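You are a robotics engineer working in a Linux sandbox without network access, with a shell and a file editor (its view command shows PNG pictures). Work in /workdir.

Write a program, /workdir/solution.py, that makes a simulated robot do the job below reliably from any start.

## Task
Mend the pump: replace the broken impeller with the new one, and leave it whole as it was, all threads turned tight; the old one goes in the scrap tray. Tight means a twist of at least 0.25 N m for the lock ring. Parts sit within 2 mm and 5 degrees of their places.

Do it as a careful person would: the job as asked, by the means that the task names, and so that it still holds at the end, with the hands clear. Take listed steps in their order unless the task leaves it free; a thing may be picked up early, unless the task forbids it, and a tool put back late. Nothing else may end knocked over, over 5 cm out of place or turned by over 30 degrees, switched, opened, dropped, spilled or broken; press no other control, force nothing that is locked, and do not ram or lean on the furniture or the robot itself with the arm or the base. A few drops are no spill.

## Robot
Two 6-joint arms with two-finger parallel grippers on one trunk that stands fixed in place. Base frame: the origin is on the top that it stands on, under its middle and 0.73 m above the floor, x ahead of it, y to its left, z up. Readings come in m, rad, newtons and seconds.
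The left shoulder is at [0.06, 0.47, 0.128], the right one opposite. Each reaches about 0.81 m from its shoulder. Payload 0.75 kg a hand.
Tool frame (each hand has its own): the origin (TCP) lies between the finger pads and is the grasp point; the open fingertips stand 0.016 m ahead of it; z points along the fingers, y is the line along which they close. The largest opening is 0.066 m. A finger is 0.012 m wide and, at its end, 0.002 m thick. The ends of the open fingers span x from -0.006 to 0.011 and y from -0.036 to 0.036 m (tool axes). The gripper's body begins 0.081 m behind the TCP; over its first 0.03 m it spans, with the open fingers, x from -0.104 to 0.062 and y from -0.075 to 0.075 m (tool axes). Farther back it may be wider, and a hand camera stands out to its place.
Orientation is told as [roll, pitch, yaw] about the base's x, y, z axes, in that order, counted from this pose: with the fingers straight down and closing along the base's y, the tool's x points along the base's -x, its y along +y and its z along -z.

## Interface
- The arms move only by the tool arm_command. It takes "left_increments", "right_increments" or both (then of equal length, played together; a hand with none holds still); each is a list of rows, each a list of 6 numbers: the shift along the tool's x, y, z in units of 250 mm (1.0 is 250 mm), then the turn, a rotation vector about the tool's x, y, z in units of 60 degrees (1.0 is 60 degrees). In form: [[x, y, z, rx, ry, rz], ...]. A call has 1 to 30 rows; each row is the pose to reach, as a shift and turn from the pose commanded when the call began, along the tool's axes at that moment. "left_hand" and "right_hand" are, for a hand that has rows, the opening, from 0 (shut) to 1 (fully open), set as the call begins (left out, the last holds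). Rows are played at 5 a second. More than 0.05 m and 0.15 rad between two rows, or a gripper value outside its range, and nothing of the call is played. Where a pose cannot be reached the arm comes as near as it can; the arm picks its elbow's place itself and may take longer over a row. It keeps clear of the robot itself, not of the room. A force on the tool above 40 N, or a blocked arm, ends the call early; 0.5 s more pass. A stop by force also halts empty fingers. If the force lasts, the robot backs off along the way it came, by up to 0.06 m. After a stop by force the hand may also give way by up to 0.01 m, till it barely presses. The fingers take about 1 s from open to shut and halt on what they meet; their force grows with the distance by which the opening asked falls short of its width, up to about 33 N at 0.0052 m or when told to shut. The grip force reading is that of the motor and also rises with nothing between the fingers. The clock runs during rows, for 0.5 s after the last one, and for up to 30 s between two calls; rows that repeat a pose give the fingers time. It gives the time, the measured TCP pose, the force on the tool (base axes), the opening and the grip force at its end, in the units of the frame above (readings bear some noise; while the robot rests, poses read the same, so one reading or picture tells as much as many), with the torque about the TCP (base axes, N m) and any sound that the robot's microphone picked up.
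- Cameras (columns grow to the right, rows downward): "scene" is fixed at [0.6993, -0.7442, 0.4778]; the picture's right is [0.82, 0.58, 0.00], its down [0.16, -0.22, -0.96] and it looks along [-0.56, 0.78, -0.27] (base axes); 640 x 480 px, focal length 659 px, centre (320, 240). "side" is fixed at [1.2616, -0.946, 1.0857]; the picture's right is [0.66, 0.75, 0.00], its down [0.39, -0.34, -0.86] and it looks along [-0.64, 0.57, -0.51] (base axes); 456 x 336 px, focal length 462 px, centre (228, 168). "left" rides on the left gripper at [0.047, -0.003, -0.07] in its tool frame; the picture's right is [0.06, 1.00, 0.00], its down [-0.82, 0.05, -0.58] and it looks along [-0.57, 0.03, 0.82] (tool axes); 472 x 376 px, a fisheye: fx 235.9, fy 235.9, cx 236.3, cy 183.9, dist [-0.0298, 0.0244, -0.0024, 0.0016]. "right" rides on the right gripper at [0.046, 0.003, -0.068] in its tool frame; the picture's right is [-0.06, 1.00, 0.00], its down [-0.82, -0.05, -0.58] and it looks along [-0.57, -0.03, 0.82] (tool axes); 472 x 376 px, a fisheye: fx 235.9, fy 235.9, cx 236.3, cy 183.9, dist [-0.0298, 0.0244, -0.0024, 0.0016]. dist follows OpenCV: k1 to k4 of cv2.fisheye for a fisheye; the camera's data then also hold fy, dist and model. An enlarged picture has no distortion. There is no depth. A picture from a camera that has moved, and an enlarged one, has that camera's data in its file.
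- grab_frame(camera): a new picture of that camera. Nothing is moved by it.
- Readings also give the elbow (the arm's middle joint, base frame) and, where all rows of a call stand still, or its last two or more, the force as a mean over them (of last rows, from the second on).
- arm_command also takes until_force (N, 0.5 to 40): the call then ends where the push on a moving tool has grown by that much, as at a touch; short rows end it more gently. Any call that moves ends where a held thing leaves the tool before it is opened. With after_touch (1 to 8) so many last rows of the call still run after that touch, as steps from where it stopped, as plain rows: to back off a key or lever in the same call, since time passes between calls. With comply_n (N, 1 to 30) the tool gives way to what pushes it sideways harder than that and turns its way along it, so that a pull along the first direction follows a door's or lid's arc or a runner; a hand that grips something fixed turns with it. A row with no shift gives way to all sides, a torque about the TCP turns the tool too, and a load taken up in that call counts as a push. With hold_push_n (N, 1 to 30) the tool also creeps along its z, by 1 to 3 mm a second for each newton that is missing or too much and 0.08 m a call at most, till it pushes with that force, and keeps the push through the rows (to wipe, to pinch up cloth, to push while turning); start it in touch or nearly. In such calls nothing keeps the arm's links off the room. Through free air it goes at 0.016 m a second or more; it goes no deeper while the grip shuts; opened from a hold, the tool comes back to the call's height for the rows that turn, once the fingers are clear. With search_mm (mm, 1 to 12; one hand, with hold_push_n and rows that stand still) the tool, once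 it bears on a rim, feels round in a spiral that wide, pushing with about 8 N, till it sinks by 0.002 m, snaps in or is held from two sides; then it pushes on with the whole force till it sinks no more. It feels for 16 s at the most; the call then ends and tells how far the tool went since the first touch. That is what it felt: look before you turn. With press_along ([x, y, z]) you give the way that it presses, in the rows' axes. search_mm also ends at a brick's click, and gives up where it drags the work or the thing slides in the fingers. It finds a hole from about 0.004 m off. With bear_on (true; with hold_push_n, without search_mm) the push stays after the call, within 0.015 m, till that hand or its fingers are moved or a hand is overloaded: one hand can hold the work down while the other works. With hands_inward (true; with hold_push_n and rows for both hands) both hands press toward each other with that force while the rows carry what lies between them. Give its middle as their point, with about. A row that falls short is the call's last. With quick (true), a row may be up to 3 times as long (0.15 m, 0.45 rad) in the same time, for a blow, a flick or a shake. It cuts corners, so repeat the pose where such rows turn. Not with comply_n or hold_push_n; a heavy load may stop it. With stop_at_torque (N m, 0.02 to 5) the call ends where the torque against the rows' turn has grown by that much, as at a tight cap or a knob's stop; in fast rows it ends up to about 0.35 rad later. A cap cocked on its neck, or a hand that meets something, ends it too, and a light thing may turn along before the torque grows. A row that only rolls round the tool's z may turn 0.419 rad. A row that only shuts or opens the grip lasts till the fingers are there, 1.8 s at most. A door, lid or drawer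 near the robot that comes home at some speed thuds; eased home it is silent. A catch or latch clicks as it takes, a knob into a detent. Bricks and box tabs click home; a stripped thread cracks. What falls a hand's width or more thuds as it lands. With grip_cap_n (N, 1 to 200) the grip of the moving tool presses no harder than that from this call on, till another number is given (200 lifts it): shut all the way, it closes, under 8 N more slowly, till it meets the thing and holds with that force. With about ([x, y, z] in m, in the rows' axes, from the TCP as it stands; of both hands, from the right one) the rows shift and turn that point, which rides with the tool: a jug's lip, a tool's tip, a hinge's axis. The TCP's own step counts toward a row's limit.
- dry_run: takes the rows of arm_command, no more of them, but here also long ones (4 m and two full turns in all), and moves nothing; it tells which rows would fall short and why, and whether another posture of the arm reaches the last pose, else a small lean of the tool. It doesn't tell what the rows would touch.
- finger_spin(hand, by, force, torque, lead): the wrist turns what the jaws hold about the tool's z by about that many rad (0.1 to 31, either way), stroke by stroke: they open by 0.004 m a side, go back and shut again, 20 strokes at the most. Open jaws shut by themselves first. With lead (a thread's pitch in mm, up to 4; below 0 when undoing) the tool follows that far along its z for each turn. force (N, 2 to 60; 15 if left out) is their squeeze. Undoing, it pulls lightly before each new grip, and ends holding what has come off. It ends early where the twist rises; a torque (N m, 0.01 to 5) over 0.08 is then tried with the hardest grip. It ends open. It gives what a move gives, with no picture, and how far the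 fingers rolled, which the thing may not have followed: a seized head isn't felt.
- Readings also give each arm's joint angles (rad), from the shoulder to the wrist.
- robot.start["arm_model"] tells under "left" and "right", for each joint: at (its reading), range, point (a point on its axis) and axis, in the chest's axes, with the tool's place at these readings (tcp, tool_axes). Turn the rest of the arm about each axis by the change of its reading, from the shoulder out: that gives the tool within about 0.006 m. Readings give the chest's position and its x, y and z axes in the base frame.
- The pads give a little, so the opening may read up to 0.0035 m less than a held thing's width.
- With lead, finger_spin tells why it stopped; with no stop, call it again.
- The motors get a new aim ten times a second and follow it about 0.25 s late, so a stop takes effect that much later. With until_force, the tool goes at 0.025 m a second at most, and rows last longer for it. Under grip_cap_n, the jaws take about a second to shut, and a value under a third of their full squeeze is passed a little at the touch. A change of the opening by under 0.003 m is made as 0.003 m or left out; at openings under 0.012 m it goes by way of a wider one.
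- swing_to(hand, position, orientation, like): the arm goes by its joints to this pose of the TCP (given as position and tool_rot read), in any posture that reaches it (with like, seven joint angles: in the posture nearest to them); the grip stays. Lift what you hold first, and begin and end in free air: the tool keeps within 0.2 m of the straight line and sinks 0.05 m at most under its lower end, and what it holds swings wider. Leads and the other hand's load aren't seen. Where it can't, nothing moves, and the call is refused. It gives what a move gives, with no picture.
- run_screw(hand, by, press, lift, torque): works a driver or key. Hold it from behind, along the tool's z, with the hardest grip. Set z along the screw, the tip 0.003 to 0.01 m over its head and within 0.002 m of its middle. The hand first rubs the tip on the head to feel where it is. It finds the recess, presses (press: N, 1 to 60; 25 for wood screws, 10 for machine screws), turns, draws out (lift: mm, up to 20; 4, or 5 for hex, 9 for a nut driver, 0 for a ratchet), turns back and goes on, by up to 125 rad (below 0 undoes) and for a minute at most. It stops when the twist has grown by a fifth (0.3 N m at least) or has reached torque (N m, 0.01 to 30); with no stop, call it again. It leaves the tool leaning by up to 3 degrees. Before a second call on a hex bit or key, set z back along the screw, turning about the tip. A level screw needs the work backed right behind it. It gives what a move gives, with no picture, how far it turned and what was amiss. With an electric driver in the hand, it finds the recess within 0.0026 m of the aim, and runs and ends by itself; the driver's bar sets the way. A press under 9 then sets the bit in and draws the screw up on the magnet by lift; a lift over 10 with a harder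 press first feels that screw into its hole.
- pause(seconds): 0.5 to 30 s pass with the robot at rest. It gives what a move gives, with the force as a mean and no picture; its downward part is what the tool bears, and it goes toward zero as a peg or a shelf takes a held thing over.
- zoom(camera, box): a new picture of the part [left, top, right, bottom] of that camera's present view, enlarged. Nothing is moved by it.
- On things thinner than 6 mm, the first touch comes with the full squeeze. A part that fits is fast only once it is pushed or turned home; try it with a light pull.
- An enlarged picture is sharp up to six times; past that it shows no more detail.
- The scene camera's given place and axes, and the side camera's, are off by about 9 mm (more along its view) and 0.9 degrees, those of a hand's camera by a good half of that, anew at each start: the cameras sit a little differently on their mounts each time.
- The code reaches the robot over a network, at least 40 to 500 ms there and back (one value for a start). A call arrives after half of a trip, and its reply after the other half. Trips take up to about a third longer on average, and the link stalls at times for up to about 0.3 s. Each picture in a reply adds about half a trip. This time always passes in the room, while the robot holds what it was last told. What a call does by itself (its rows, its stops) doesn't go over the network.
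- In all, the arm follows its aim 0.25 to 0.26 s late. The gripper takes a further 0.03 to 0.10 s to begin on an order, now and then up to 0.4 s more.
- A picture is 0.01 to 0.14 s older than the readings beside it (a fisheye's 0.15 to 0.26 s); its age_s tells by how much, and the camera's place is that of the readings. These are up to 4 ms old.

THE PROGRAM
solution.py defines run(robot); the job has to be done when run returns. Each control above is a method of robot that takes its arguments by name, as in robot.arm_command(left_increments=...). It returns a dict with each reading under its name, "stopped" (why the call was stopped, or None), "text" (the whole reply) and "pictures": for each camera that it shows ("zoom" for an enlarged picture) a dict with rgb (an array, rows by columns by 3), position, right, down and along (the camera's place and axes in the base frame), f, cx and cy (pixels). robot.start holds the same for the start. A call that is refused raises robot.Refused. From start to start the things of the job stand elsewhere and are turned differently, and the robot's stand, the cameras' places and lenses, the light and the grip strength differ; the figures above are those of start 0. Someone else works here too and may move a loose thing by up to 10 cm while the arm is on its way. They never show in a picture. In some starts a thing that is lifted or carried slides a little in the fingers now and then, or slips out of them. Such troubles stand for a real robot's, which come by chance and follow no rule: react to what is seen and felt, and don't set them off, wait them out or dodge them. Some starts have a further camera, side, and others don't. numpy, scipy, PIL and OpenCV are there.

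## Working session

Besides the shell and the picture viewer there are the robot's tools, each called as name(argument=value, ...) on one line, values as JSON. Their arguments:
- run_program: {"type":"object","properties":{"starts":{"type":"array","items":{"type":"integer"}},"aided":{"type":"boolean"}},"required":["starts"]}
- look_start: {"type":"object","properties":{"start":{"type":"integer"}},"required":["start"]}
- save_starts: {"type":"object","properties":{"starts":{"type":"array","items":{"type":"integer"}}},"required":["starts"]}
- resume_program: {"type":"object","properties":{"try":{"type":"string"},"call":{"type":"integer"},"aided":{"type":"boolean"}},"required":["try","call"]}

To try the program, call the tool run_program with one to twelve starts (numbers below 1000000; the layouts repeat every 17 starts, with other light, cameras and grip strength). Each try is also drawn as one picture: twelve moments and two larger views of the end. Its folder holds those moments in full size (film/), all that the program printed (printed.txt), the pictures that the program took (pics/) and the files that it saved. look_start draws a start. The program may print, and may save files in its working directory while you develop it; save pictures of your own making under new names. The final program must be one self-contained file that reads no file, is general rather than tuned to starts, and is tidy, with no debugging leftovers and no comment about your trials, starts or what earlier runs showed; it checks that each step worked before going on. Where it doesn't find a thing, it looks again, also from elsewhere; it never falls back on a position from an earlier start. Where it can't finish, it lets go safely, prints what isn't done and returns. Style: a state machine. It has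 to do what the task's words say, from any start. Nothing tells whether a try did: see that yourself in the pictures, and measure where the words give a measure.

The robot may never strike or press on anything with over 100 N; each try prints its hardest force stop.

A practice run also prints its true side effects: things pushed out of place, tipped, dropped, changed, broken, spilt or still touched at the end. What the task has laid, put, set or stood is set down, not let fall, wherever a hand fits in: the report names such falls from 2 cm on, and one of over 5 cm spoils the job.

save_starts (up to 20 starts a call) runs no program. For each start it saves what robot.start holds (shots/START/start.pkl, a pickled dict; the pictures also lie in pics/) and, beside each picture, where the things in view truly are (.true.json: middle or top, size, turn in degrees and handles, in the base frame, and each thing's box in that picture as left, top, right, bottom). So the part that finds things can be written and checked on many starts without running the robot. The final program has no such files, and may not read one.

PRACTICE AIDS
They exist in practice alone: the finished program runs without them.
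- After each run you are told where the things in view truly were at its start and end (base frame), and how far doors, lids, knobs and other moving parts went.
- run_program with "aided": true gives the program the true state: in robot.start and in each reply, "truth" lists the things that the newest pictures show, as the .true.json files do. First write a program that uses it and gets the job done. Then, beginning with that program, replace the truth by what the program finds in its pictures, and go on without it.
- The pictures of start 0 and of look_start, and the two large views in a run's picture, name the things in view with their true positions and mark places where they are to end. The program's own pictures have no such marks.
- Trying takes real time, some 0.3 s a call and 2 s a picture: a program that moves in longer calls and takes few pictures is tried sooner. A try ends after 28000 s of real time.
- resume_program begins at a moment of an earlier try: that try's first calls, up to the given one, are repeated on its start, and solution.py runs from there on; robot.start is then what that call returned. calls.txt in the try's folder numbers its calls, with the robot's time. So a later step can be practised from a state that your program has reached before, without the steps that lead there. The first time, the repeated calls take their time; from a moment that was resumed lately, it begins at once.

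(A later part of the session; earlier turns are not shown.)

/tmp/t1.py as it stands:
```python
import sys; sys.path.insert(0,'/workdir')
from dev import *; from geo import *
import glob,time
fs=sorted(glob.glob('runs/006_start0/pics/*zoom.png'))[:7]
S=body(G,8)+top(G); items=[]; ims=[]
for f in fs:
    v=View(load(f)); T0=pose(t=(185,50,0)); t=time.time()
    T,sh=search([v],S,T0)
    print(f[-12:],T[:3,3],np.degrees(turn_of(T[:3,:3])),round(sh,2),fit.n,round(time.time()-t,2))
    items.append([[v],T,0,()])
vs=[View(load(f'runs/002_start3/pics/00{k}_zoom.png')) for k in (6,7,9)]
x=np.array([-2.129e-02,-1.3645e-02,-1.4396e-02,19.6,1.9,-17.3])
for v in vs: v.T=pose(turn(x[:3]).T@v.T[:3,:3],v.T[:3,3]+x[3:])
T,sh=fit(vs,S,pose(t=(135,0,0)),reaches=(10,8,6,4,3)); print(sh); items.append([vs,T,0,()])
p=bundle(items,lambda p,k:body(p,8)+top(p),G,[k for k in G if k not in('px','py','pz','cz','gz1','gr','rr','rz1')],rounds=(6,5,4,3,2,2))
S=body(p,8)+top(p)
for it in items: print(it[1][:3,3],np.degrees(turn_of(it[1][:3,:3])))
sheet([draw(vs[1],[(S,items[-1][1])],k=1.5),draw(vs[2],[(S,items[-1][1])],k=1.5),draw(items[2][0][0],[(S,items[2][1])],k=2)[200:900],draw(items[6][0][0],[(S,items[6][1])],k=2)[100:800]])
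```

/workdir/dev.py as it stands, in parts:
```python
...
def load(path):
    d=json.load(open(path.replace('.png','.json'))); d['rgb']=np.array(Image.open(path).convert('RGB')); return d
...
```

```bash
cd /workdir && cat src/4_bench.py
```

```text
# ---------------------------------------------------------------- seeing, moving and carrying

TRUNK = [(0, 0, 50, 52), (0, 0, 90, 42)] + [(-0.22 * (z - 75), 0, z, 24) for z in range(120, 480, 30)]
LOOKOUTS = [(170, 70), (170, 200), (150, 330), (290, 160), (30, 260)]      # on an arm's own side
PECKS = [(0, 0), (0, 0), (1.5, 0), (-1.5, 0), (0, 1.5), (0, -1.5)]         # offsets of the tries to seat a part
PROVEN = 0.5                                                               # share of an outline that proves a thing


def upright(T):
    """The pose of something that stands on the bench, with its axis kept where it is at the working height."""
    return shift(*apply(T, (0, 0, 75))[:2]) @ spin(heading(T))


def levelled(T):
    """The same place and axis, spun so that y is level and x points downhill."""
    axis = T[:3, 2]
    return shift(*T[:3, 3]) @ spin(np.arctan2(axis[1], axis[0])) @ pitch(tilt(T))


class Bench:
    """What is known of the things on the bench, and the skills that look at them and carry them."""

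    def __init__(self, robot):
        self.arms = [Arm(robot, 'left'), Arm(robot, 'right')]
        self.pump = Thing('pump', None, None, (GREEN, 22, 145), [spin(a) for a in np.arange(24) * np.pi / 12])
        self.tray = Thing('scrap tray', tray_model(), [(x, y, 35, 50) for x in (-40, 40) for y in (-25, 25)],
                          (STEEL, 70, 20), [spin(a) for a in np.arange(18) * np.pi / 18])
        self.old, self.new = impeller('old impeller', BROWN), impeller('new impeller', BLUE)
        self.plate = Part('wear plate', PLATE, [(0, 0, 20, 25)], (RED, 24, 14),
                          tips=15.3, width=30, opening=44, seat=70, entry=92)
        self.cover = Part('cover', COVER + RING, [(0, 0, 30, 30), (0, 0, 68, 22)], (GREEN, 22, 62),
                          tips=47, width=42.8, opening=FULL, seat=84, entry=106,
                          seated=COVER, carried=COVER + raised(RING, -17), hang=17)
        self.ring = Part('lock ring', RING, [(0, 0, 30, 30)], tips=10, width=58.5, opening=FULL, seat=RING_TIGHT,
                         entry=106, carried=RING + raised(COVER, -12.7), hang=13, centre=0.0)
        self.things = [self.pump, self.tray, self.old, self.new, self.plate, self.cover, self.ring]
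        self.inside = []
        self.assemble([self.old, self.plate, self.cover, self.ring])
        self.bare = np.zeros(GRID.shape[:2], bool)      # where the bench was seen to be empty

    def assemble(self, parts):
        """Notes which parts are in the pump."""
        for part in self.inside:
            part.T = None if self.pump.T is None else self.pump.T @ shift(z=part.seat)
        self.inside = parts
        self.pump.solids = BODY + [solid for part in parts for solid in raised(part.seated, part.seat)]
        self.pump.hull = [(-18, -48, 48, 30), (18, -48, 48, 30), (0, 42, 66, 18), (0, 0, 75, 27)]
        self.pump.hull += [(x, y, z + part.seat, r) for part in parts for x, y, z, r in part.hull]

    def without(self, part):
        return [other for other in self.inside if other is not part]

    def standing(self, *but):
        """The things whose place on the bench is known."""
        absent = [*but, *self.inside, *(arm.load for arm in self.arms)]
        return [thing for thing in self.things if thing.T is not None and thing not in absent]

    def scenery(self, arm, *but):
        """All the solids that the arm's camera may see."""
        solids = arm.fingers() + [s for thing in self.standing(*but) for s in moved(thing.solids, thing.T)]
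        if arm.load and arm.load not in but:
            solids += moved(arm.load.carried, arm.T @ arm.hold)
        return solids

    # -- moving

    def clearance(self, T, balls, *but):
        """The room between the hand at this pose and everything else."""
        posts = np.array(TRUNK + [(*apply(thing.T, top), r) for thing in self.standing(*but) for *top, r in thing.hull]
                         + [(*arm.shoulder, 450, 70) for arm in self.arms])
        centres = apply(T, balls[:, :3])
        beside = np.linalg.norm(centres[:, None, :2] - posts[:, :2], axis=2) - posts[:, 3]
        gaps = np.hypot(np.maximum(beside, 0), np.maximum(centres[:, None, 2] - posts[:, 2], 0)).min(1)
        return (np.minimum(gaps, centres[:, 2] + 8) - balls[:, 3]).min()

    def ease(self, arm, T, width, *but, rise=70):
        """How good a pose is for work; minus infinity if the arm cannot be there and above it."""
        balls = arm.spheres(width)
        room = min(self.clearance(shift(z=z) @ T, balls, *but) for z in (0, rise))
        q = arm.solve(T) if room > 3 else None
        if q is None or arm.solve(shift(z=rise) @ T) is None:
            return -np.inf
        return min(room, 25) - 4 * abs(q[5]) - 6 * abs(q[3]) - 10 * max(0.0, 0.8 - q[2])

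    def travel(self, arm, goal):
        """Goes to a pose, as low as there is room for: up, across and down."""
        balls, margin = arm.spheres(arm.width, arm.load), 12 if arm.calibrated else 25
        start = arm.T
        for height in np.arange(min(start[2, 3], goal[2, 3]), 330, 12):
            a, b = (shift(z=max(0.0, height - T[2, 3])) @ T for T in (start, goal))
            if arm.solve(b) is None:
                break
            middle = arm.line(a, b, [0.5])[0]
            for way in ([a, b], [a, shift(*70 * unit(middle[:2, 3])) @ middle, b]):
                if all(arm.solve(T) is not None for T in way[1:]) and all(
                        self.clearance(T, balls) > margin
                        for leg in zip(way, way[1:]) for T in arm.line(*leg, np.linspace(0, 1, 20))):
                    for T in way[int(a[2, 3] <= start[2, 3]):] + [goal] * int(b[2, 3] > goal[2, 3]):
                        arm.go(T, 15 if arm.load else 28)
                    return
        raise Trouble(f'the {arm.side} arm finds no free way')

    def park(self, arm):
        place = arm.shoulder * [1, 0.85] + [200, 0]
        if np.linalg.norm(arm.T[:2, 3] - place) > 30:
            self.travel(arm, shift(*place, 255) @ spin(arm.azimuth(place)) @ DOWN)

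    def use(self, arm):
        """Gets the other arm out of this one's way."""
        for other in self.arms:
            if other is not arm:
                self.park(other)
        return arm

    def hover(self, arm, point, height):
        """Brings the hand over a point, or as near as the arm reaches with room to spare."""
        facing, balls = arm.azimuth(point), arm.spheres(arm.width)
        for back in (0, 40, 80, 120):
            for turn in (0, 0.6, -0.6, 1.2, -1.2):
                T = shift(*point[:2], height) @ spin(facing) @ shift(-back) @ spin(turn) @ DOWN
                if self.clearance(T, balls) > 27 and arm.solve(T) is not None:
                    return self.travel(arm, T)
        raise Trouble(f'the {arm.side} arm cannot get a view of a place')

    # -- seeing

    def nearest_arm(self, point):
        return min(self.arms, key=lambda arm: np.linalg.norm(point[:2] - arm.shoulder))

    def see_pump(self, arm, view, spread=3.0):
        """Measures the pump in a view. Tells whether it showed."""
        rise, lean = (1.5, 0.01) if arm.calibrated else (8.0, 0.06)
        prior = upright(self.pump.T) if arm.calibrated else self.pump.T
        T, share = measure(view, self.pump.solids, prior, self.scenery(arm, self.pump),
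                           (spread, spread, rise, lean, lean, spread / 60), shift(*apply(prior, (0, 0, 75))),
                           0.62)
        if share > PROVEN - 0.08:
            self.pump.T = T
        return share > PROVEN - 0.08

    def see(self, arm, view, thing, spread):
        """Measures a thing on the bench in a view. Tells whether it showed."""
        if thing is self.pump:
            return self.see_pump(arm, view, spread)
        lying = tilt(thing.T) > 0.6
        lean = 0.04 if lying else 0.012
        T, share = measure(view, thing.solids, thing.T, self.scenery(arm, thing),
                           (spread, spread, min(spread, 5), lean, lean, spread / 50), shift(*apply(thing.T, (0, 0, 25))))
        if share > PROVEN:
            thing.T = T
        return share > PROVEN

    def watch(self, arm, thing, spread):
        """Looks at a thing where it ought to be and follows it; it counts as lost if it is not there."""
        thing = self.pump if thing in self.inside else thing
        point = apply(thing.T, (0, 0, 45 if thing is self.pump else 20))
        if not any(self.see(arm, arm.look(point), thing, s) for s in (spread, 12.0)):
            thing.T = None
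            raise Trouble(f'the {thing.name} is not where it was')

    def see_load(self, arm, view):
        """Measures how the part sits in the fingers; it mostly turns about the line between the pads."""
        T, share = measure(view, arm.load.carried, arm.T @ arm.hold, self.scenery(arm, arm.load),
                           (1.5, 0.5, 2.0, 0.025, 0.08, 0.01), arm.T @ shift(*PINCH))
        if share > PROVEN:
            arm.hold = inv(arm.T) @ T

    def identify(self, arm, thing, place):
        """Tells whether a patch of colour at this place is the thing, and notes its pose."""
        colour, radius, height = thing.patch
        self.hover(arm, place, 215 if radius > 50 or height > 100 else 150)
        patches = arm.look_wide().patches(*thing.patch)
        if not len(patches) or np.linalg.norm(patches - place, axis=1).min() > 70:
            return False
        place = patches[np.argmin(np.linalg.norm(patches - place, axis=1))]
        view, others = arm.look((*place, min(height, 60))), self.scenery(arm, thing)
        guesses = sorted((slide(view, thing.solids, shift(*place) @ stance, others, 22) for stance in thing.stances),
                         key=lambda guess: -guess[1])
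        lean = 0.02 if arm.calibrated else 0.06
        T, share = max((measure(view, thing.solids, T, others, (8, 8, 10, lean, lean, 0.2),
                                shift(*apply(T, (0, 0, height / 2)))) for T, _ in guesses[:4]), key=lambda f: f[1])
        if share > PROVEN + 0.05:
            thing.T = T
        return share > PROVEN + 0.05

    def find(self, thing, near):
        """Looks for a thing from one lookout after another, the ones near a likely place first."""
        thing.T = None
        lookouts = [(arm, np.array([x, y * np.sign(arm.shoulder[1])])) for arm in self.arms for x, y in LOOKOUTS]
        first = self.nearest_arm(np.array(near))
        lookouts.sort(key=lambda item: np.linalg.norm(item[1] - near[:2]) + 120 * (item[0] is not first))
        tried = []
        for arm, lookout in lookouts:
            self.use(arm)
            if self.pump.T is not None:
                self.calibrate(arm)
            self.hover(arm, lookout, 250)
            for place in arm.look_wide().patches(*thing.patch)[:4]:
                taken = any(np.linalg.norm(place - apply(other.T, top)[:2]) < 0.8 * r
                            for other in self.standing(self.tray) for *top, r in other.hull)
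                if taken or np.hypot(*place) < 55 or any(np.linalg.norm(place - p) < 20 for p in tried):
                    continue
                if np.linalg.norm(place - arm.shoulder) < 600:
                    tried.append(place)
                    if self.identify(arm, thing, place):
                        return arm
        raise Trouble(f'the {thing.name} is nowhere to be seen')

    def calibrate(self, arm):
        """Looks at the pump from several poses to learn how the arm's true pose differs from its readings."""
        if arm.calibrated:
            return
        self.use(arm)
        known, top = self.pump.T, max(z for _, _, z, _ in self.pump.hull)
        shared = any(other.calibrated for other in self.arms)
        facing, sightings = arm.azimuth(known[:2, 3]), []
        side = np.sign(arm.shoulder[1])
        for back, across, above, turn, lean in ((45, 0, 75, 0, 0), (0, 0, 50, 0, 0), (0, 0, 50, 1.5, 0), (30, 0, 50, -0.6, 0),
                                                (20, 0, 55, 0, 0.3), (40, 80, 50, 0, 0), (115, 30, 5, 0, 0)):
            T = (shift(*self.pump.T[:2, 3], top + above) @ spin(facing) @ shift(-back, across * side)
                 @ spin(turn * side) @ pitch(-lean) @ DOWN)
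            if arm.solve(T) is None or self.clearance(T, arm.spheres(arm.width)) < 26:
                continue
            self.travel(arm, T)
            if self.see_pump(arm, arm.look(apply(self.pump.T, (0, 0, 50))), 6 if sightings else 15):
                sightings.append((arm.q.copy(), inv(arm.T) @ self.pump.T))
        if len(sightings) < 3:
            self.pump.T = None
            raise Trouble(f'the {arm.side} arm saw the pump too seldom to calibrate itself')
        before = arm.mount
        self.pump.T, error = arm.calibrate(sightings)
        if error > 3.5:
            arm.bias, arm.mount, self.pump.T = np.zeros(6), before, known
            raise Trouble(f'the views of the {arm.side} arm do not agree')
        if shared:
            arm.base, self.pump.T = upright(known) @ inv(self.pump.T), upright(known)
        arm.calibrated = True

    def map_bench(self, arm):
        """Finds out where the bench is empty on an arm's side."""
        self.bare[:] = False
        x, y = self.pump.T[:2, 3]
        for ahead, aside in ((60, 90), (40, 220), (30, 340)):
            self.hover(arm, np.array([x + ahead, y + aside * np.sign(arm.shoulder[1])]), 250)
            self.bare |= arm.look_wide().bare_bench()

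    def free_places(self):
        """Empty places on the bench that leave a part and the fingers room, the best first."""
        bare = cv2.morphologyEx(self.bare.astype(np.uint8), cv2.MORPH_CLOSE, np.ones((3, 3)))
        room = cv2.distanceTransform(np.pad(bare, 1), cv2.DIST_L2, 5)[1:-1, 1:-1] * CELL
        for thing in self.standing():
            for *top, r in thing.hull:
                room = np.minimum(room, np.linalg.norm(GRID - apply(thing.T, top)[:2], axis=2) - r - 12)
        places, room = GRID[::4, ::4][room[::4, ::4] > 37], room[::4, ::4][room[::4, ::4] > 37]
        cost = np.linalg.norm(places - self.pump.T[:2, 3], axis=1) - 4 * np.minimum(room, 52)
        return [shift(*place) for place in places[np.argsort(cost)]]

    # -- carrying

    def pose_of(self, part):
        return self.pump.T @ shift(z=part.seat) if part in self.inside else part.T

    def plan(self, part, goal, base=None, arms=None):
        """The best way to bring a part to a pose on `base`: its merit, arm, grip and the part's pose at the end."""
        lying = tilt(self.pose_of(part)) > 0.3
        if lying:
            part.T = levelled(part.T)
        T, yaws = self.pose_of(part), np.arange(24) * np.pi / 12
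        if lying:
            grips = [part.grip(yaw, -share * tilt(T)) for yaw in (0, np.pi) for share in (0.5, 0.36, 0.64)]
        else:
            grips, yaws = [part.grip(yaw) for yaw in yaws], [heading(T) - heading(goal)]
        source, best = self.pump if part in self.inside else part, (-np.inf, None, None, None)
        for arm in arms or self.arms:
            for grip in grips:
                start = self.ease(arm, T @ grip, part.opening, source) + 10 * arm.calibrated
                for yaw in yaws if start > -np.inf else ():
                    merit = start + self.ease(arm, goal @ spin(yaw) @ grip, part.opening, part, base)
                    best = max(best, (merit, arm, grip, goal @ spin(yaw)), key=lambda way: way[0])
        return best

    def pick(self, arm, part, grip):
        """Takes a part, looking at it again on the way down, and lifts it clear."""
        def hand(depth):
            return self.pose_of(part) @ grip @ shift(z=depth)

        arm.set_fingers(part.opening)
        free = max(z for _, _, z, _ in part.hull) - part.tips
        self.travel(arm, hand(-free - 40))
        self.watch(arm, part, 6)
        arm.go(hand(-free - 8), 12)
        self.watch(arm, part, 3)
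        arm.settle(hand(-free - 4), within=1.5)
        for _ in range(4):
            arm.go(hand(0), 5)
            self.watch(arm, part, 1.5)
            if np.linalg.norm(arm.miss(hand(0))) > 1.0:
                arm.settle(hand(0), step=3)
            miss = arm.miss(hand(0))
            if np.linalg.norm(miss[:2]) < 1.6 and abs(miss[2]) < (1.1 if part is self.plate else 3):
                break
            arm.go(hand(-4), 3)
        self.close_on(arm, part)
        rise = part.entry - part.seat + 6 if part in self.inside else part.hang + 22
        self.assemble(self.without(part))
        arm.go(shift(z=rise) @ arm.T, 4, touching=True)
        self.see_load(arm, arm.look(apply(arm.T, PINCH)))

    def close_on(self, arm, part):
        arm.set_fingers(0)
        if abs(arm.width - part.width) > 3.5:
            raise Trouble(f'the fingers did not get hold of the {part.name}')
        hold = inv(arm.T) @ self.pose_of(part)
        arm.load, arm.hold = part, shift(y=-apply(hold, (0, 0, part.tips + 4))[1]) @ hold

    def lower(self, arm, goal, height):
        """Lowers the part in the fingers toward a pose till it bears on something. Gives its height over it then."""
        for z in np.arange(height - 3.5, -9, -3.5):
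            arm.go(goal @ shift(z=z) @ inv(arm.hold), 2, touching=True)
            height = (inv(goal) @ arm.T @ arm.hold)[2, 3]
            if height - z > 2.6:
                break
        return height

    def put(self, arm, goal, base=None):
        """Sets the part in the fingers down at a pose on `base` (the pump, the tray or the bare bench)."""
        part, frame = arm.load, np.eye(4) if base is None else base.T
        place = inv(frame) @ goal

        def target():
            return (frame if base is None else base.T) @ place

        def hand(height, peck=(0, 0)):
            return target() @ shift(*peck, height) @ inv(arm.hold)

        def look():
            view = arm.look(apply(arm.T, PINCH + [0, 0, 25]))
            self.see_load(arm, view)
            if base is not None and not self.see(arm, view, base, 3):
                self.watch(arm, base, 8)

        height = part.entry - part.seat if base is self.pump else part.hang + 7
        self.travel(arm, hand(height + (40 if base is self.tray else 14)))
        look()
        for peck in PECKS:
            arm.go(hand(height, peck), 6)
            if base is self.pump:
                look()
                arm.settle(hand(height, peck), apply(arm.hold, (0, 0, 0)), step=3)
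            rest = self.lower(arm, target() @ shift(*peck), height)
            if rest < (2.6 if base is self.pump else 4):
                return self.release(arm)
            height = min(height, rest + 6)
        raise Trouble(f'the {part.name} does not go down to its place')

    def release(self, arm):
        """Takes the push off the part, opens the fingers and draws them back."""
        part = arm.load
        arm.go(arm.T, touching=True)
        part.T = arm.T @ arm.hold
        arm.set_fingers(part.opening)
        free = (68 if part is self.ring else max(z for _, _, z, _ in part.hull)) - part.tips
        arm.go(shift(*(free + 15) * part.T[:3, 2]) @ arm.T, 8)

    def set_aside(self, arm):
        """Stands the part in the fingers on an empty place of the bench, and sees that it stands there."""
        part = arm.load
        turned = spin(heading(arm.T @ arm.hold))
        for place in self.free_places():
            if self.ease(arm, place @ turned @ inv(arm.hold), part.opening, part, rise=110) > 0:
                self.put(arm, place @ turned)
                part.T = shift(*part.T[:2, 3]) @ turned
                if part is self.ring:
                    part, self.cover.T, self.ring.T = self.cover, part.T, None
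                return self.watch(arm, part, 3)
        raise Trouble(f'there is no empty place for the {part.name}')

    def carry(self, part, base, height):
        """Brings a part into the pump or the tray; by way of the bench if no arm reaches both ends."""
        for _ in range(3):
            merit, arm, grip, goal = self.plan(part, base.T @ shift(z=height), base)
            if arm is None:
                self.pass_over(part, base)
            elif not arm.calibrated:
                self.calibrate(arm)
            else:
                self.pick(self.use(arm), part, grip)
                self.put(arm, goal, base)
                return arm
        raise Trouble(f'no arm can bring the {part.name} to the {base.name}')

    def pass_over(self, part, base):
        """Stands a part where the arm that is nearer to `base` reaches it."""
        taker = self.nearest_arm(base.T[:3, 3])
        self.calibrate(self.use(taker))
        self.map_bench(taker)
        for place in self.free_places():
            if self.ease(taker, place @ part.grip(taker.azimuth(place[:2, 3])), part.opening, part) > 0:
                merit, arm, grip, goal = self.plan(part, place)
                if arm is not None:
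                    self.calibrate(self.use(arm))
                    self.pick(arm, part, grip)
                    self.put(arm, goal)
                    return self.watch(arm, part, 4)
        raise Trouble(f'the {part.name} is out of reach')
```

```bash
cd /workdir && cat src/5_job.py src/harness.py t1.py
```

```text
# ---------------------------------------------------------------- the state machine

STROKE = 3.6            # how far the wrist rolls with one grip on the ring
TIGHT = 0.5             # N m on the ring at the end
ATTEMPTS = 4            # for each state
UNDONE = {
    'prepare': 'the pump is untouched', 'survey': 'the pump is untouched',
    'open_top': 'the pump is not open and still has the old impeller',
    'remove_plate': 'the pump is partly open and still has the old impeller',
    'scrap_old': 'the pump is open and the old impeller is not in the scrap tray',
    'fit_new': 'the pump is open and has no impeller', 'fit_plate': 'the wear plate, cover and lock ring are not back',
    'fit_top': 'the cover and lock ring are not back', 'tighten': 'the lock ring is not tight',
    'check': 'the finished pump is not checked'}


class Job(Bench):
    """Each state is a method that does one step, checks it and names the next state."""

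    def __init__(self, robot):
        super().__init__(robot)
        self.errors = (Trouble, robot.Refused)
        self.worker = None      # the arm that opens and closes the pump
        self.new_seen = False

    def run(self):
        state, failures = 'prepare', dict.fromkeys(UNDONE, 0)
        while state != 'done':
            try:
                if self.worker and self.pump.T is None:
                    self.find_pump()
                state = getattr(self, state)()
            except self.errors as trouble:
                print(f'{state}: {trouble}')
                failures[state] += 1
                self.let_go()
                if failures[state] == ATTEMPTS:
                    print(f'Not done: {UNDONE[state]}.')
                    return
        print('The pump is mended.')

    def let_go(self):
        """Sets down what is held and brings the hands up into free air."""
        for arm in self.arms:
            for step in (self.unload, self.touch_down, self.withdraw):
                try:
                    step(arm)
                except self.errors as trouble:
                    print(f'letting go: {trouble}')

    def unload(self, arm):
        if arm.load and arm.load not in self.inside:
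            self.set_aside(arm)

    def touch_down(self, arm):
        if arm.load and arm.load not in self.inside:
            foot = arm.T @ arm.hold
            self.lower(arm, shift(z=-foot[2, 3]) @ foot, foot[2, 3])
            arm.load.T = None

    def withdraw(self, arm):
        if arm.T[2, 3] < 185 or arm.load:
            arm.set_fingers(min(FULL, max(arm.width + 14, 30)))
            arm.go(shift(z=max(0.0, min(90.0, 190 - arm.T[2, 3]))) @ arm.T, 8, touching=True)

    # -- the pump

    def find_pump(self):
        inside = self.inside
        self.pump.patch = (GREEN, 22, 145) if self.cover in inside else (COPPER, 28, 45)
        offset = np.eye(4) if self.cover in inside else shift(y=43)
        self.pump.stances = [spin(a) @ offset for a in np.arange(24) * np.pi / 12]
        return self.find(self.pump, (170, 40))

    def inspect(self, arm, part):
        """Looks into the pump. Gives a part's offset from its seat (mm) and its tilt, or None if it is not there."""
        top = max(z for _, _, z, _ in self.pump.hull)
        facing = arm.azimuth(self.pump.T[:2, 3])
        back = 65 if part in (self.cover, self.ring) else 0
        self.use(arm)
        self.travel(arm, shift(*self.pump.T[:2, 3], top + 35) @ spin(facing) @ shift(-back) @ DOWN)
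        view = arm.look(apply(self.pump.T, (0, 0, 65)))
        if not self.see_pump(arm, view, 5):
            return None
        seat = self.pose_of(part)
        rest = BODY + [solid for other in self.without(part) for solid in raised(other.seated, other.seat)]
        T, share = measure(view, part.seated, seat, moved(rest, self.pump.T) + self.scenery(arm, self.pump),
                           (1.5, 1.5, 2.5, 0.04, 0.04, 0.01), seat @ shift(z=part.tips))
        offset = inv(seat) @ T
        return (apply(offset, (0, 0, part.tips)) - [0, 0, part.tips], tilt(offset)) if share > PROVEN - 0.1 else None

    def is_in_pump(self, part):
        """Looks whether a part is in the pump, and notes it."""
        arm = self.nearest_arm(self.pump.T[:3, 3]) if not self.worker.calibrated else self.worker
        before = self.without(part)
        self.assemble(before + [part])
        if self.inspect(arm, part) is None:
            self.assemble(before)
            part.T = None
        return part in self.inside

    def locate(self, part, near):
        """Makes sure that it is known where a part is: it may have fallen into the pump."""
        if part not in self.inside and part.T is None and not self.is_in_pump(part):
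            self.find(part, near)

    def fit_in(self, part, near):
        """Brings a part into the pump and sees that it sits there."""
        self.locate(part, near)
        arm = self.worker if part in self.inside else self.carry(part, self.pump, part.seat)
        self.assemble(self.without(part) + [part] + [self.ring] * (part is self.cover))
        seen = self.inspect(arm, part)
        if seen is None or np.linalg.norm(seen[0][:2]) > 3 or seen[0][2] > 3.5 or seen[1] > 0.08:
            self.assemble([other for other in self.without(part) if other is not self.ring])
            if seen is None:
                part.T = None
            raise Trouble(f'the {part.name} does not sit in its place')

    # -- the lock ring

    def over_ring(self, yaw, height):
        return self.pose_of(self.ring) @ shift(z=height) @ self.ring.grip(yaw - heading(self.pump.T))

    def stroke_ends(self, arm):
        """The yaws between which the hand turns the ring, with its nose away from the trunk."""
        middle = arm.azimuth(self.pump.T[:2, 3]) + 0.95 * np.sign(arm.shoulder[1])
        return middle - STROKE / 2, middle + STROKE / 2

    def reach_ring(self, arm, yaw):
        self.use(arm).set_fingers(FULL)
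        self.travel(arm, self.over_ring(yaw, 105))
        self.watch(arm, self.pump, 5)

    def take_ring(self, arm, yaw):
        arm.go(self.over_ring(yaw, 30), 12)
        self.watch(arm, self.pump, 4)
        arm.settle(self.over_ring(yaw, 24), (0, 0, 12), within=1.0)
        arm.go(self.over_ring(yaw, 0), 7)
        if np.linalg.norm(arm.miss(self.over_ring(yaw, 0))[:2]) > 1.3:
            arm.settle(self.over_ring(yaw, 0), (0, 0, 12), step=3)
        self.close_on(arm, self.ring)

    def bear_down(self, arm, depth):
        """Presses the pump on the bench, so that it does not turn with the ring."""
        arm.go(shift(z=-depth) @ arm.T, 3, touching=True)

    def leave_ring(self, arm, height):
        arm.go(arm.T, touching=True)
        self.pump.T = shift(*(arm.T[:2, 3] - apply(self.pump.T, (0, 0, 85))[:2])) @ self.pump.T
        arm.set_fingers(FULL)
        arm.go(shift(z=height) @ arm.T, 12)

    def break_loose(self, arm):
        """Begins to undo the ring, pressing harder if the pump turns along. Gives the angle turned."""
        for depth in (6, 10, 14):
            yaw = heading(self.pump.T)
            self.bear_down(arm, depth)
            arm.roll(-0.4, 0.05)
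            self.watch(arm, self.pump, 10)
            if wrap(heading(self.pump.T) - yaw) < 0.2:
                return 0.4
            arm.go(arm.T, touching=True)
            arm.roll(0.4, 0.05)
            self.watch(arm, self.pump, 10)
        raise Trouble('the lock ring does not come loose')

    def ring_comes_off(self, arm):
        """Lifts the ring a little and looks whether the pump has stayed behind; lowers it again if not."""
        start, whole = arm.T, self.inside
        arm.go(shift(z=13) @ start, 3, touching=True)
        rise = arm.T[2, 3] - start[2, 3]
        self.assemble([self.old, self.plate])
        view, below = arm.look(apply(self.pump.T, (0, 0, 30))), shift(*arm.T[:2, 3]) @ spin(heading(self.pump.T))
        T, share = max((measure(view, self.pump.solids, shift(z=z) @ below, self.scenery(arm, self.pump),
                                (2, 2, 2, 0.015, 0.015, 0.06), below @ shift(z=75)) for z in (0, rise)), key=lambda f: f[1])
        if rise > 7 and share > PROVEN - 0.08 and T[2, 3] < 0.4 * rise:
            self.pump.T = T
            return True
        self.assemble(whole)
        arm.go(start, 3, touching=True)
        return False

    def run_down(self, arm, idle):
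        """Turns the ring on by a stroke, or till it resists. `idle` gathers the torques of its easy run."""
        for angle in (0.12, (STROKE - 0.12) / 2, (STROKE - 0.12) / 2):
            stopped = arm.roll(angle, 0.085, stop_at_torque=0.15)
            if stopped or idle and arm.torque > np.median(idle) + 0.15:
                return True
            idle.append(arm.torque)
        return False

    def pull_tight(self, arm, idle):
        """Turns on in small steps, pressing the pump down, till the torque is there. Gives the torque."""
        self.bear_down(arm, 7)
        best = 0.0
        for _ in range(12):
            arm.roll(np.clip((TIGHT - arm.torque + idle) / 4, 0.02, 0.05), 0.025)
            best = max(best, arm.torque - idle)
            if best > TIGHT:
                break
        return best

    # -- the states

    def prepare(self):
        for arm in self.arms:
            self.park(arm)
        for arm in self.arms:
            arm.set_fingers(FULL)
            for turn in (0.5, -1.0, 0.5, None):
                if arm.align_camera():
                    break
                if turn is None:
                    raise Trouble(f'the {arm.side} camera does not show the fingertips')
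                arm.roll(turn, 0.2)
                arm.go(arm.T)
        return 'survey'

    def survey(self):
        self.find_pump()
        self.worker = self.nearest_arm(self.pump.T[:3, 3] + [0, 35, 0])
        self.calibrate(self.worker)
        self.find(self.tray, (150, 250))
        self.map_bench(self.use(self.worker))
        return 'open_top'

    def open_top(self):
        """Undoes the lock ring and lifts it off, with the cover and strainer hanging in it."""
        arm = self.worker
        if self.ring not in self.inside:
            if not self.is_in_pump(self.cover):
                return 'remove_plate'
            self.assemble(self.inside + [self.ring])
        first = self.stroke_ends(arm)[0]
        self.reach_ring(arm, first)
        for stroke in range(10):
            self.take_ring(arm, first)
            arm.roll(-STROKE + (self.break_loose(arm) if stroke == 0 else 0), 0.25)
            self.ring.seat += THREAD_PITCH * STROKE / (2 * np.pi)
            free, self.ring.seat = self.ring.seat > RING_LOOSE + 0.7, min(self.ring.seat, RING_LOOSE)
            self.assemble(self.inside)
            if free and self.ring_comes_off(arm):
                self.cover.T = None
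                arm.go(shift(z=42) @ arm.T, 5, touching=True)
                self.see_load(arm, arm.look(apply(arm.T, PINCH)))
                self.set_aside(arm)
                return 'remove_plate'
            self.leave_ring(arm, 30)
            arm.roll(STROKE, 0.4)
        raise Trouble('the lock ring does not come off')

    def remove_plate(self):
        if self.plate in self.inside or self.plate.T is None and self.is_in_pump(self.plate):
            arm = self.use(self.worker)
            self.pick(arm, self.plate, self.plan(self.plate, self.pose_of(self.plate), self.pump, [arm])[2])
            self.set_aside(arm)
        return 'scrap_old'

    def scrap_old(self):
        if self.tray.T is None:
            self.find(self.tray, (150, 250))
        self.locate(self.old, self.pump.T[:2, 3])
        if self.old in self.inside or not self.in_tray(self.old):
            self.watch(self.carry(self.old, self.tray, 4), self.old, 3)
        if not self.in_tray(self.old):
            raise Trouble('the old impeller is not in the tray')
        return 'fit_new'

    def in_tray(self, part):
        return (np.abs(apply(inv(self.tray.T) @ part.T, (0, 0, 30))) < (70, 55, 45)).all()

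    def fit_new(self):
        if not self.new_seen:
            self.find(self.new, (150, -180))
            self.new_seen = True
        self.fit_in(self.new, (150, -180))
        return 'fit_plate'

    def fit_plate(self):
        self.fit_in(self.plate, self.pump.T[:2, 3])
        return 'fit_top'

    def fit_top(self):
        self.ring.seat = RING_LOOSE
        self.fit_in(self.cover, self.pump.T[:2, 3])
        return 'tighten'

    def tighten(self):
        arm, idle = self.worker, []
        first = self.stroke_ends(arm)[1]
        self.inspect(arm, self.ring)
        self.reach_ring(arm, first)
        for _ in range(8):
            self.take_ring(arm, first)
            self.bear_down(arm, 3)
            if self.run_down(arm, idle):
                torque = self.pull_tight(arm, np.median(idle or [0.0]))
                self.ring.seat = RING_TIGHT
                self.assemble(self.inside)
                self.leave_ring(arm, 95)
                if torque < 0.7 * TIGHT:
                    raise Trouble(f'the lock ring took only {torque:.2f} N m')
                return 'check'
            self.ring.seat = max(RING_TIGHT, self.ring.seat - THREAD_PITCH * STROKE / (2 * np.pi))
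            self.assemble(self.inside)
            self.leave_ring(arm, 30)
            arm.roll(-STROKE, 0.4)
        raise Trouble('the lock ring does not grow tight')

    def check(self):
        for part in (self.ring, self.cover):
            seen = self.inspect(self.worker, part)
            if seen is None or np.abs(seen[0]).max() > 3 or seen[1] > 0.08:
                raise Trouble(f'the {part.name} does not sit in its place')
        self.park(self.worker)
        return 'done'


def run(robot):
    Job(robot).run()


# ================= dev harness
import pickle, time, traceback, sys
from PIL import Image
np.set_printoptions(suppress=True, precision=1, linewidth=220)
class H:
    t = 0.0; n = 0; truth = {}; job = None; pics = 0; last = None; cpu = 0; stop = None; scene = None; robot = None; saved=0
def P(*a): print(f'[{H.n} {H.t:.0f}s]', *a)
def fmt(T): return f'{T[:3,3].round(1)} t{np.degrees(tilt(T)):.1f} y{np.degrees(heading(T)):.0f}'
def note(r):
    H.n += 1; H.t = r.get('t', H.t); H.last = r
    for t in r.get('truth') or []:
        if 'centre' in t: H.truth[t['name']] = t
    if r.get('stopped'): P('STOP', r['stopped'][:160])
    for l in r.get('text', '').split('\n'):
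        if 'short by' in l or 'sound' in l.lower() or 'heard' in l.lower() or 'microphone' in l.lower(): P('TEXT', l[:200])
    return r
class Wrap:
    def __init__(s, r): s.r = r; s.start = r.start; s.Refused = r.Refused
    def __getattr__(s, k):
        f = getattr(s.r, k); return lambda **kw: note(f(**kw))
def drawn(view, solids, T, others, label):
    im = np.clip(view.rgb, 0, 255).astype(np.uint8).copy()
    p, n, c = outline(view, solids, T, others)
    if len(p) >= 10:
        uv = view.project(p); off, q = find_edges(view, uv, n, c, 2)
        for u, o, qq in zip(uv, off, q): cv2.circle(im, tuple((u * 16).round().astype(int).tolist()), 14, (0, 255, 255) if qq > .5 and abs(o) < 1.3 else (255, 0, 255), -1, cv2.LINE_AA, 4)
    cv2.putText(im, label, (4, 16), 0, 0.5, (255, 255, 0), 1, cv2.LINE_AA); return im
_measure = measure
def measure(view, solids, prior, others, spread, frame, *a):
    T, share = _measure(view, solids, prior, others, spread, frame, *a)
    f = sys._getframe(1); who = f.f_code.co_name
    if who == '<genexpr>': who = f.f_back.f_code.co_name
    name = next((t.name for t in H.job.things if any(solids is getattr(t, k, None) for k in ('solids', 'carried', 'seated'))), 'fingers')
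    d = twist(inv(frame) @ T @ inv(prior) @ frame); d[3:] = np.degrees(d[3:])
    P(' ', who, name, f'{share:.2f}', 'd', d, fmt(T) if name != 'fingers' else '')
    H.saved += 1
    Image.fromarray(drawn(view, solids, T, others, f'{H.n} {who} {name} {share:.2f}')).save(f'm{H.n:04d}_{H.saved}_{who}.jpg', quality=85)
    return T, share
def spy(tag, point=None, half=75):
    """Scene zoom with truth."""
    if not H.aided or H.job.pump.T is None: return
    c = H.scene; d = (apply(H.job.pump.T, (0, 0, 90)) if point is None else point) / 1000 - c['position']; z = d @ c['along']
    u = c['cx'] + c['f'] * (d @ c['right']) / z; v = c['cy'] + c['f'] * (d @ c['down']) / z; h = c['f'] * half / 1000 / z
    if not (10 < u < 630 and 10 < v < 470): return
    r = H.robot.zoom(camera='scene', box=[int(max(0, u - h * 4 / 3)), int(max(0, v - h)), int(min(640, u + h * 4 / 3)), int(min(480, v + h))])
    Image.fromarray(r['pictures']['zoom']['rgb']).save(f's{H.n:04d}_{tag}.jpg', quality=85)
    b = H.truth.get('pump body'); o = np.array(b['centre']) * [1000, 1000, 0] if b else np.zeros(3)
    P('   TRUTH', tag, 'body', o[:2], b and b['yaw'], *[f"| {t['name'][:9]} {(np.array(t['centre']) * 1000 - o).round().astype(int)} t{t.get('tilt')}" for t in r['truth'] if 'centre' in t and t['name'] not in ('pump body', 'pump parts board', 'scrap tray')])
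def wrap_method(cls, name, before=None, after=None):
    f = getattr(cls, name)
    def g(self, *a, **k):
        if before: before(self, *a, **k)
        out = f(self, *a, **k)
        if after: after(out, self, *a, **k)
        return out
    setattr(cls, name, g)
def dump(self, tag):
    robots = [a.robot for a in self.arms]; e = self.errors
    for a in self.arms: a.robot = None
    self.errors = None
    pickle.dump(dict(n=H.n, things={t.name: dict(T=t.T, seat=getattr(t, 'seat', None)) for t in self.things}, inside=[p.name for p in self.inside], bare=self.bare,
        arms=[{k: v for k, v in a.__dict__.items() if k not in ('chain', 'robot', 'load')} for a in self.arms], worker=self.worker and self.worker.side, scene={k: v for k, v in H.scene.items() if k != 'rgb'},
        extra={k: v for k, v in self.__dict__.items() if isinstance(v, (bool, int, float))}, start={k: v for k, v in H.start.items() if k != 'pictures'}), open(f'state_{tag}_{H.n}.pkl', 'wb'))
    for a, r in zip(self.arms, robots): a.robot = r
    self.errors = e
class Enough(Exception): pass
def enter(name):
    def f(self):
        P('=====', name, f'cpu {time.process_time():.0f}'); dump(self, name)
        if name == H.stop: raise Enough
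    return f
for _s in UNDONE: wrap_method(Job, _s, enter(_s))
wrap_method(Arm, 'settle', after=lambda o, s, goal, point=PINCH, **k: P('  settled', s.miss(goal, point)))
wrap_method(Arm, 'calibrate', after=lambda o, s, *a: P('  calibrated', s.side, np.degrees(s.bias), f'err {o[1]:.2f}', fmt(o[0]), 'mount', twist(s.mount @ inv(s.told_mount))[:3]))
wrap_method(Job, 'close_on', after=lambda o, s, arm, part: P('  closed', part.name, f'w {arm.width:.1f}', 'hold', twist(inv(shift(*PINCH)) @ arm.hold @ shift(z=part.tips + 4))[:3]))
wrap_method(Job, 'lower', after=lambda o, s, arm, goal, h: P('  lowered', arm.load.name, f'rest {o:.1f}', 'xy', (inv(goal) @ arm.T @ arm.hold)[:2, 3], 'f', H.last.get(arm.side + '_force')))
wrap_method(Job, 'release', before=lambda s, arm: setattr(H, 'at', apply(arm.T, PINCH)), after=lambda o, s, arm: spy('released', H.at))
wrap_method(Job, 'pick', after=lambda o, s, arm, part, grip: spy('picked', apply(arm.T, PINCH + [0, 0, 20])))
wrap_method(Job, 'let_go', before=lambda s: (traceback.print_exc(limit=-3, file=sys.stdout), spy('trouble', half=160)))
wrap_method(Job, 'inspect', after=lambda o, s, arm, part: P('  inspected', part.name, o and (o[0], round(np.degrees(o[1]), 1))))
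wrap_method(Job, 'plan', after=lambda o, s, part, *a: P('  plan', part.name, o[1] and (o[1].side, round(o[0], 1), fmt(s.pose_of(part) @ o[2]), fmt(o[3] @ o[2]))))
wrap_method(Job, 'leave_ring', before=lambda s, arm, h: (P('  stroke end', f'tq {arm.torque:.2f}', fmt(arm.T)), spy('stroke')))
wrap_method(Job, 'ring_comes_off', after=lambda o, s, arm: (P('  comes off', o), spy('off')))
wrap_method(Job, 'pull_tight', before=lambda s, arm, idle: P('  snug', f'tq {arm.torque:.2f} idle {idle:.2f}', fmt(arm.T)), after=lambda o, s, arm, idle: P('  tight', f'{o:.2f}', fmt(arm.T)))
wrap_method(Wide, 'patches', after=lambda o, s, *a: P('  patches', a[0], o[:5].tolist()))
wrap_method(Job, 'map_bench', after=lambda o, s, arm: Image.fromarray((s.bare * 255).astype(np.uint8)).save(f'map{H.n}.png'))
def run(robot):
    H.aided = bool(robot.start.get('truth')) and SPY; H.robot = w = Wrap(robot); H.stop = STOP
    if RESUME:
        D = pickle.load(open(RESUME, 'rb')); H.n = D['n']; H.scene = D['scene']; H.aided = SPY; H.start = D['start']
        r = robot.pause(seconds=0.5); H.n += 1
        w.start = {**D['start'], 'pictures': {a['side']: a['lens'] for a in D['arms']}}
        H.job = job = Job(w)
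        for a, d in zip(job.arms, D['arms']): a.__dict__.update(d); a.read(r)
        job.worker = next((a for a in job.arms if a.side == D['worker']), None); job.bare = D['bare']; job.__dict__.update(D['extra'])
        by = {t.name: t for t in job.things}
        for n, d in D['things'].items():
            if d['seat'] is not None and n == 'lock ring': by[n].seat = d['seat']
        job.assemble([by[n] for n in D['inside']])
        for n, d in D['things'].items(): by[n].T = d['T']
        first = RESUME.split('state_')[1].rsplit('_', 1)[0]; job.prepare = lambda: first
    else:
        H.scene = robot.start['pictures']['scene']; H.start = robot.start; H.job = job = Job(w)
    try: job.run()
    except Enough: pass
    P('end', f'cpu {time.process_time():.0f}')
from lib import *
import pickle,time
np.set_printoptions(suppress=True,precision=2,linewidth=200)
for k in (1,3,5,8,12,15):
    L=pickle.load(open(f'runs/023_start{k}/log.pkl','rb'))['log']
    for l in L:
        if l['tag'] in('survey','wide'):
            w=Wide(l['pic'],camera_pose(l['pic']),moved(fingers_model(66),l['tool']))
            print(k,l['arm'],l['tag'],*[f"| {n} {w.patches(*p)[:3].astype(int).tolist()}" for n,p in (('G',(GREEN,22,145)),('T',(STEEL,70,20)),('B',(BLUE,16,35)),('C',(COPPER,28,45)))])
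    print('   ',{n:(np.array(t['centre'][:2])*1000).round().tolist() for n,t in l['truth'].items() if n in('pump body','scrap tray','new impeller')})
```

```bash
cd /workdir; python3 t1.py; ls runs/023_start1 runs/023_start1/pics | head -60
```

```text
1 left survey | G [] | T [] | B [] | C []
1 left wide | G [] | T [] | B [] | C []
1 left wide | G [] | T [] | B [] | C []
1 right survey | G [] | T [] | B [[214, -194]] | C []
    {'new impeller': [213.0, -203.0], 'scrap tray': [175.0, 294.0], 'pump body': [185.0, 0.0]}
3 left survey | G [] | T [] | B [] | C []
3 left wide | G [] | T [] | B [] | C []
3 left wide | G [] | T [] | B [] | C []
3 right survey | G [] | T [] | B [[108, -176]] | C []
    {'new impeller': [111.0, -175.0], 'pump body': [135.0, 0.0], 'scrap tray': [32.0, 176.0]}
5 left survey | G [[186, 54]] | T [] | B [[276, -12]] | C []
5 left wide | G [] | T [[134, 282], [164, 76]] | B [[262, 16]] | C []
5 left wide | G [] | T [] | B [] | C []
5 right survey | G [] | T [] | B [[298, -46]] | C []
    {'new impeller': [288.0, -37.0], 'pump body': [185.0, 50.0], 'scrap tray': [131.0, 282.0]}
8 left survey | G [[198, 24]] | T [] | B [[284, -208]] | C []
8 left wide | G [] | T [] | B [] | C []
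8 left wide | G [] | T [] | B [] | C []
8 right survey | G [] | T [] | B [[270, -190]] | C []
    {'new impeller': [274.0, -194.0], 'pump body': [185.0, 50.0], 'scrap tray': [158.0, 288.0]}
12 left survey | G [] | T [] | B [] | C []
12 left wide | G [] | T [] | B [] | C []
12 left wide | G [[150, 112]] | T [] | B [] | C []
12 right survey | G [] | T [] | B [[124, -210]] | C []
    {'new impeller': [106.0, -208.0], 'pump body': [135.0, 0.0], 'scrap tray': [90.0, 206.0]}
15 left survey | G [] | T [] | B [] | C []
15 left wide | G [] | T [] | B [] | C []
15 left wide | G [] | T [] | B [] | C []
15 right survey | G [] | T [] | B [[18, -64]] | C []
    {'new impeller': [42.0, -93.0], 'scrap tray': [24.0, 259.0], 'pump body': [135.0, 50.0]}
runs/023_start1:
calls.txt
film
film.png
log.pkl
pics
printed.txt
solution.py

runs/023_start1/pics:
000_left.json
000_left.png
000_right.json
000_right.png
000_scene.json
000_scene.png
000_side.json
000_side.png
001_zoom.json
001_zoom.png
002_zoom.json
002_zoom.png
004_left.json
004_left.png
006_zoom.json
006_zoom.png
009_zoom.json
009_zoom.png
011_zoom.json
011_zoom.png
013_zoom.json
013_zoom.png
016_zoom.json
016_zoom.png
018_zoom.json
018_zoom.png
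021_zoom.json
021_zoom.png
023_zoom.json
023_zoom.png
025_zoom.json
025_zoom.png
027_zoom.json
027_zoom.png
030_zoom.json
030_zoom.png
031_left.json
031_left.png
033_left.json
033_left.png
035_right.json
035_right.png
038_zoom.json
038_zoom.png
040_zoom.json
040_zoom.png
043_zoom.json
043_zoom.png
046_zoom.json
046_zoom.png
```

View /workdir/start0/pics/000_scene.png

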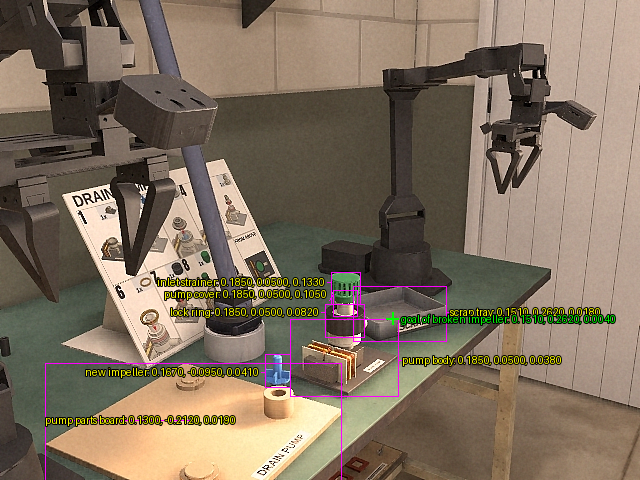

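```bash
cd /workdir && cat > t2.py <<'EOF'
from lib import *
import pickle
from PIL import Image
ims=[]
for k in (1,3,5,8,12,15):
    L=pickle.load(open(f'runs/023_start{k}/log.pkl','rb'))['log']
    row=[]
    for l in L:
        if l['tag'] in('survey','wide') and l['arm']=='left':
            row.append(l['pic']['rgb'])
            print(k,l['tag'],l['tool'][:3,3].round())
    ims.append(np.hstack(row))
Image.fromarray(np.vstack(ims[:3])).save('/tmp/w1.jpg',quality=88)
Image.fromarray(np.vstack(ims[3:])).save('/tmp/w2.jpg',quality=88)
EOF
python3 t2.py
```

```text
1 survey [201. 230. 270.]
1 wide [172. 294. 170.]
1 wide [258. 333. 230.]
3 survey [200. 229. 269.]
3 wide [ 32. 177. 170.]
3 wide [258. 332. 232.]
5 survey [200. 228. 268.]
5 wide [129. 279. 169.]
5 wide [254. 333. 228.]
8 survey [200. 228. 270.]
8 wide [155. 288. 170.]
8 wide [257. 332. 227.]
12 survey [200. 230. 272.]
12 wide [ 89. 206. 171.]
12 wide [258. 331. 230.]
15 survey [200. 229. 267.]
15 wide [ 21. 260. 170.]
15 wide [259. 330. 233.]
```

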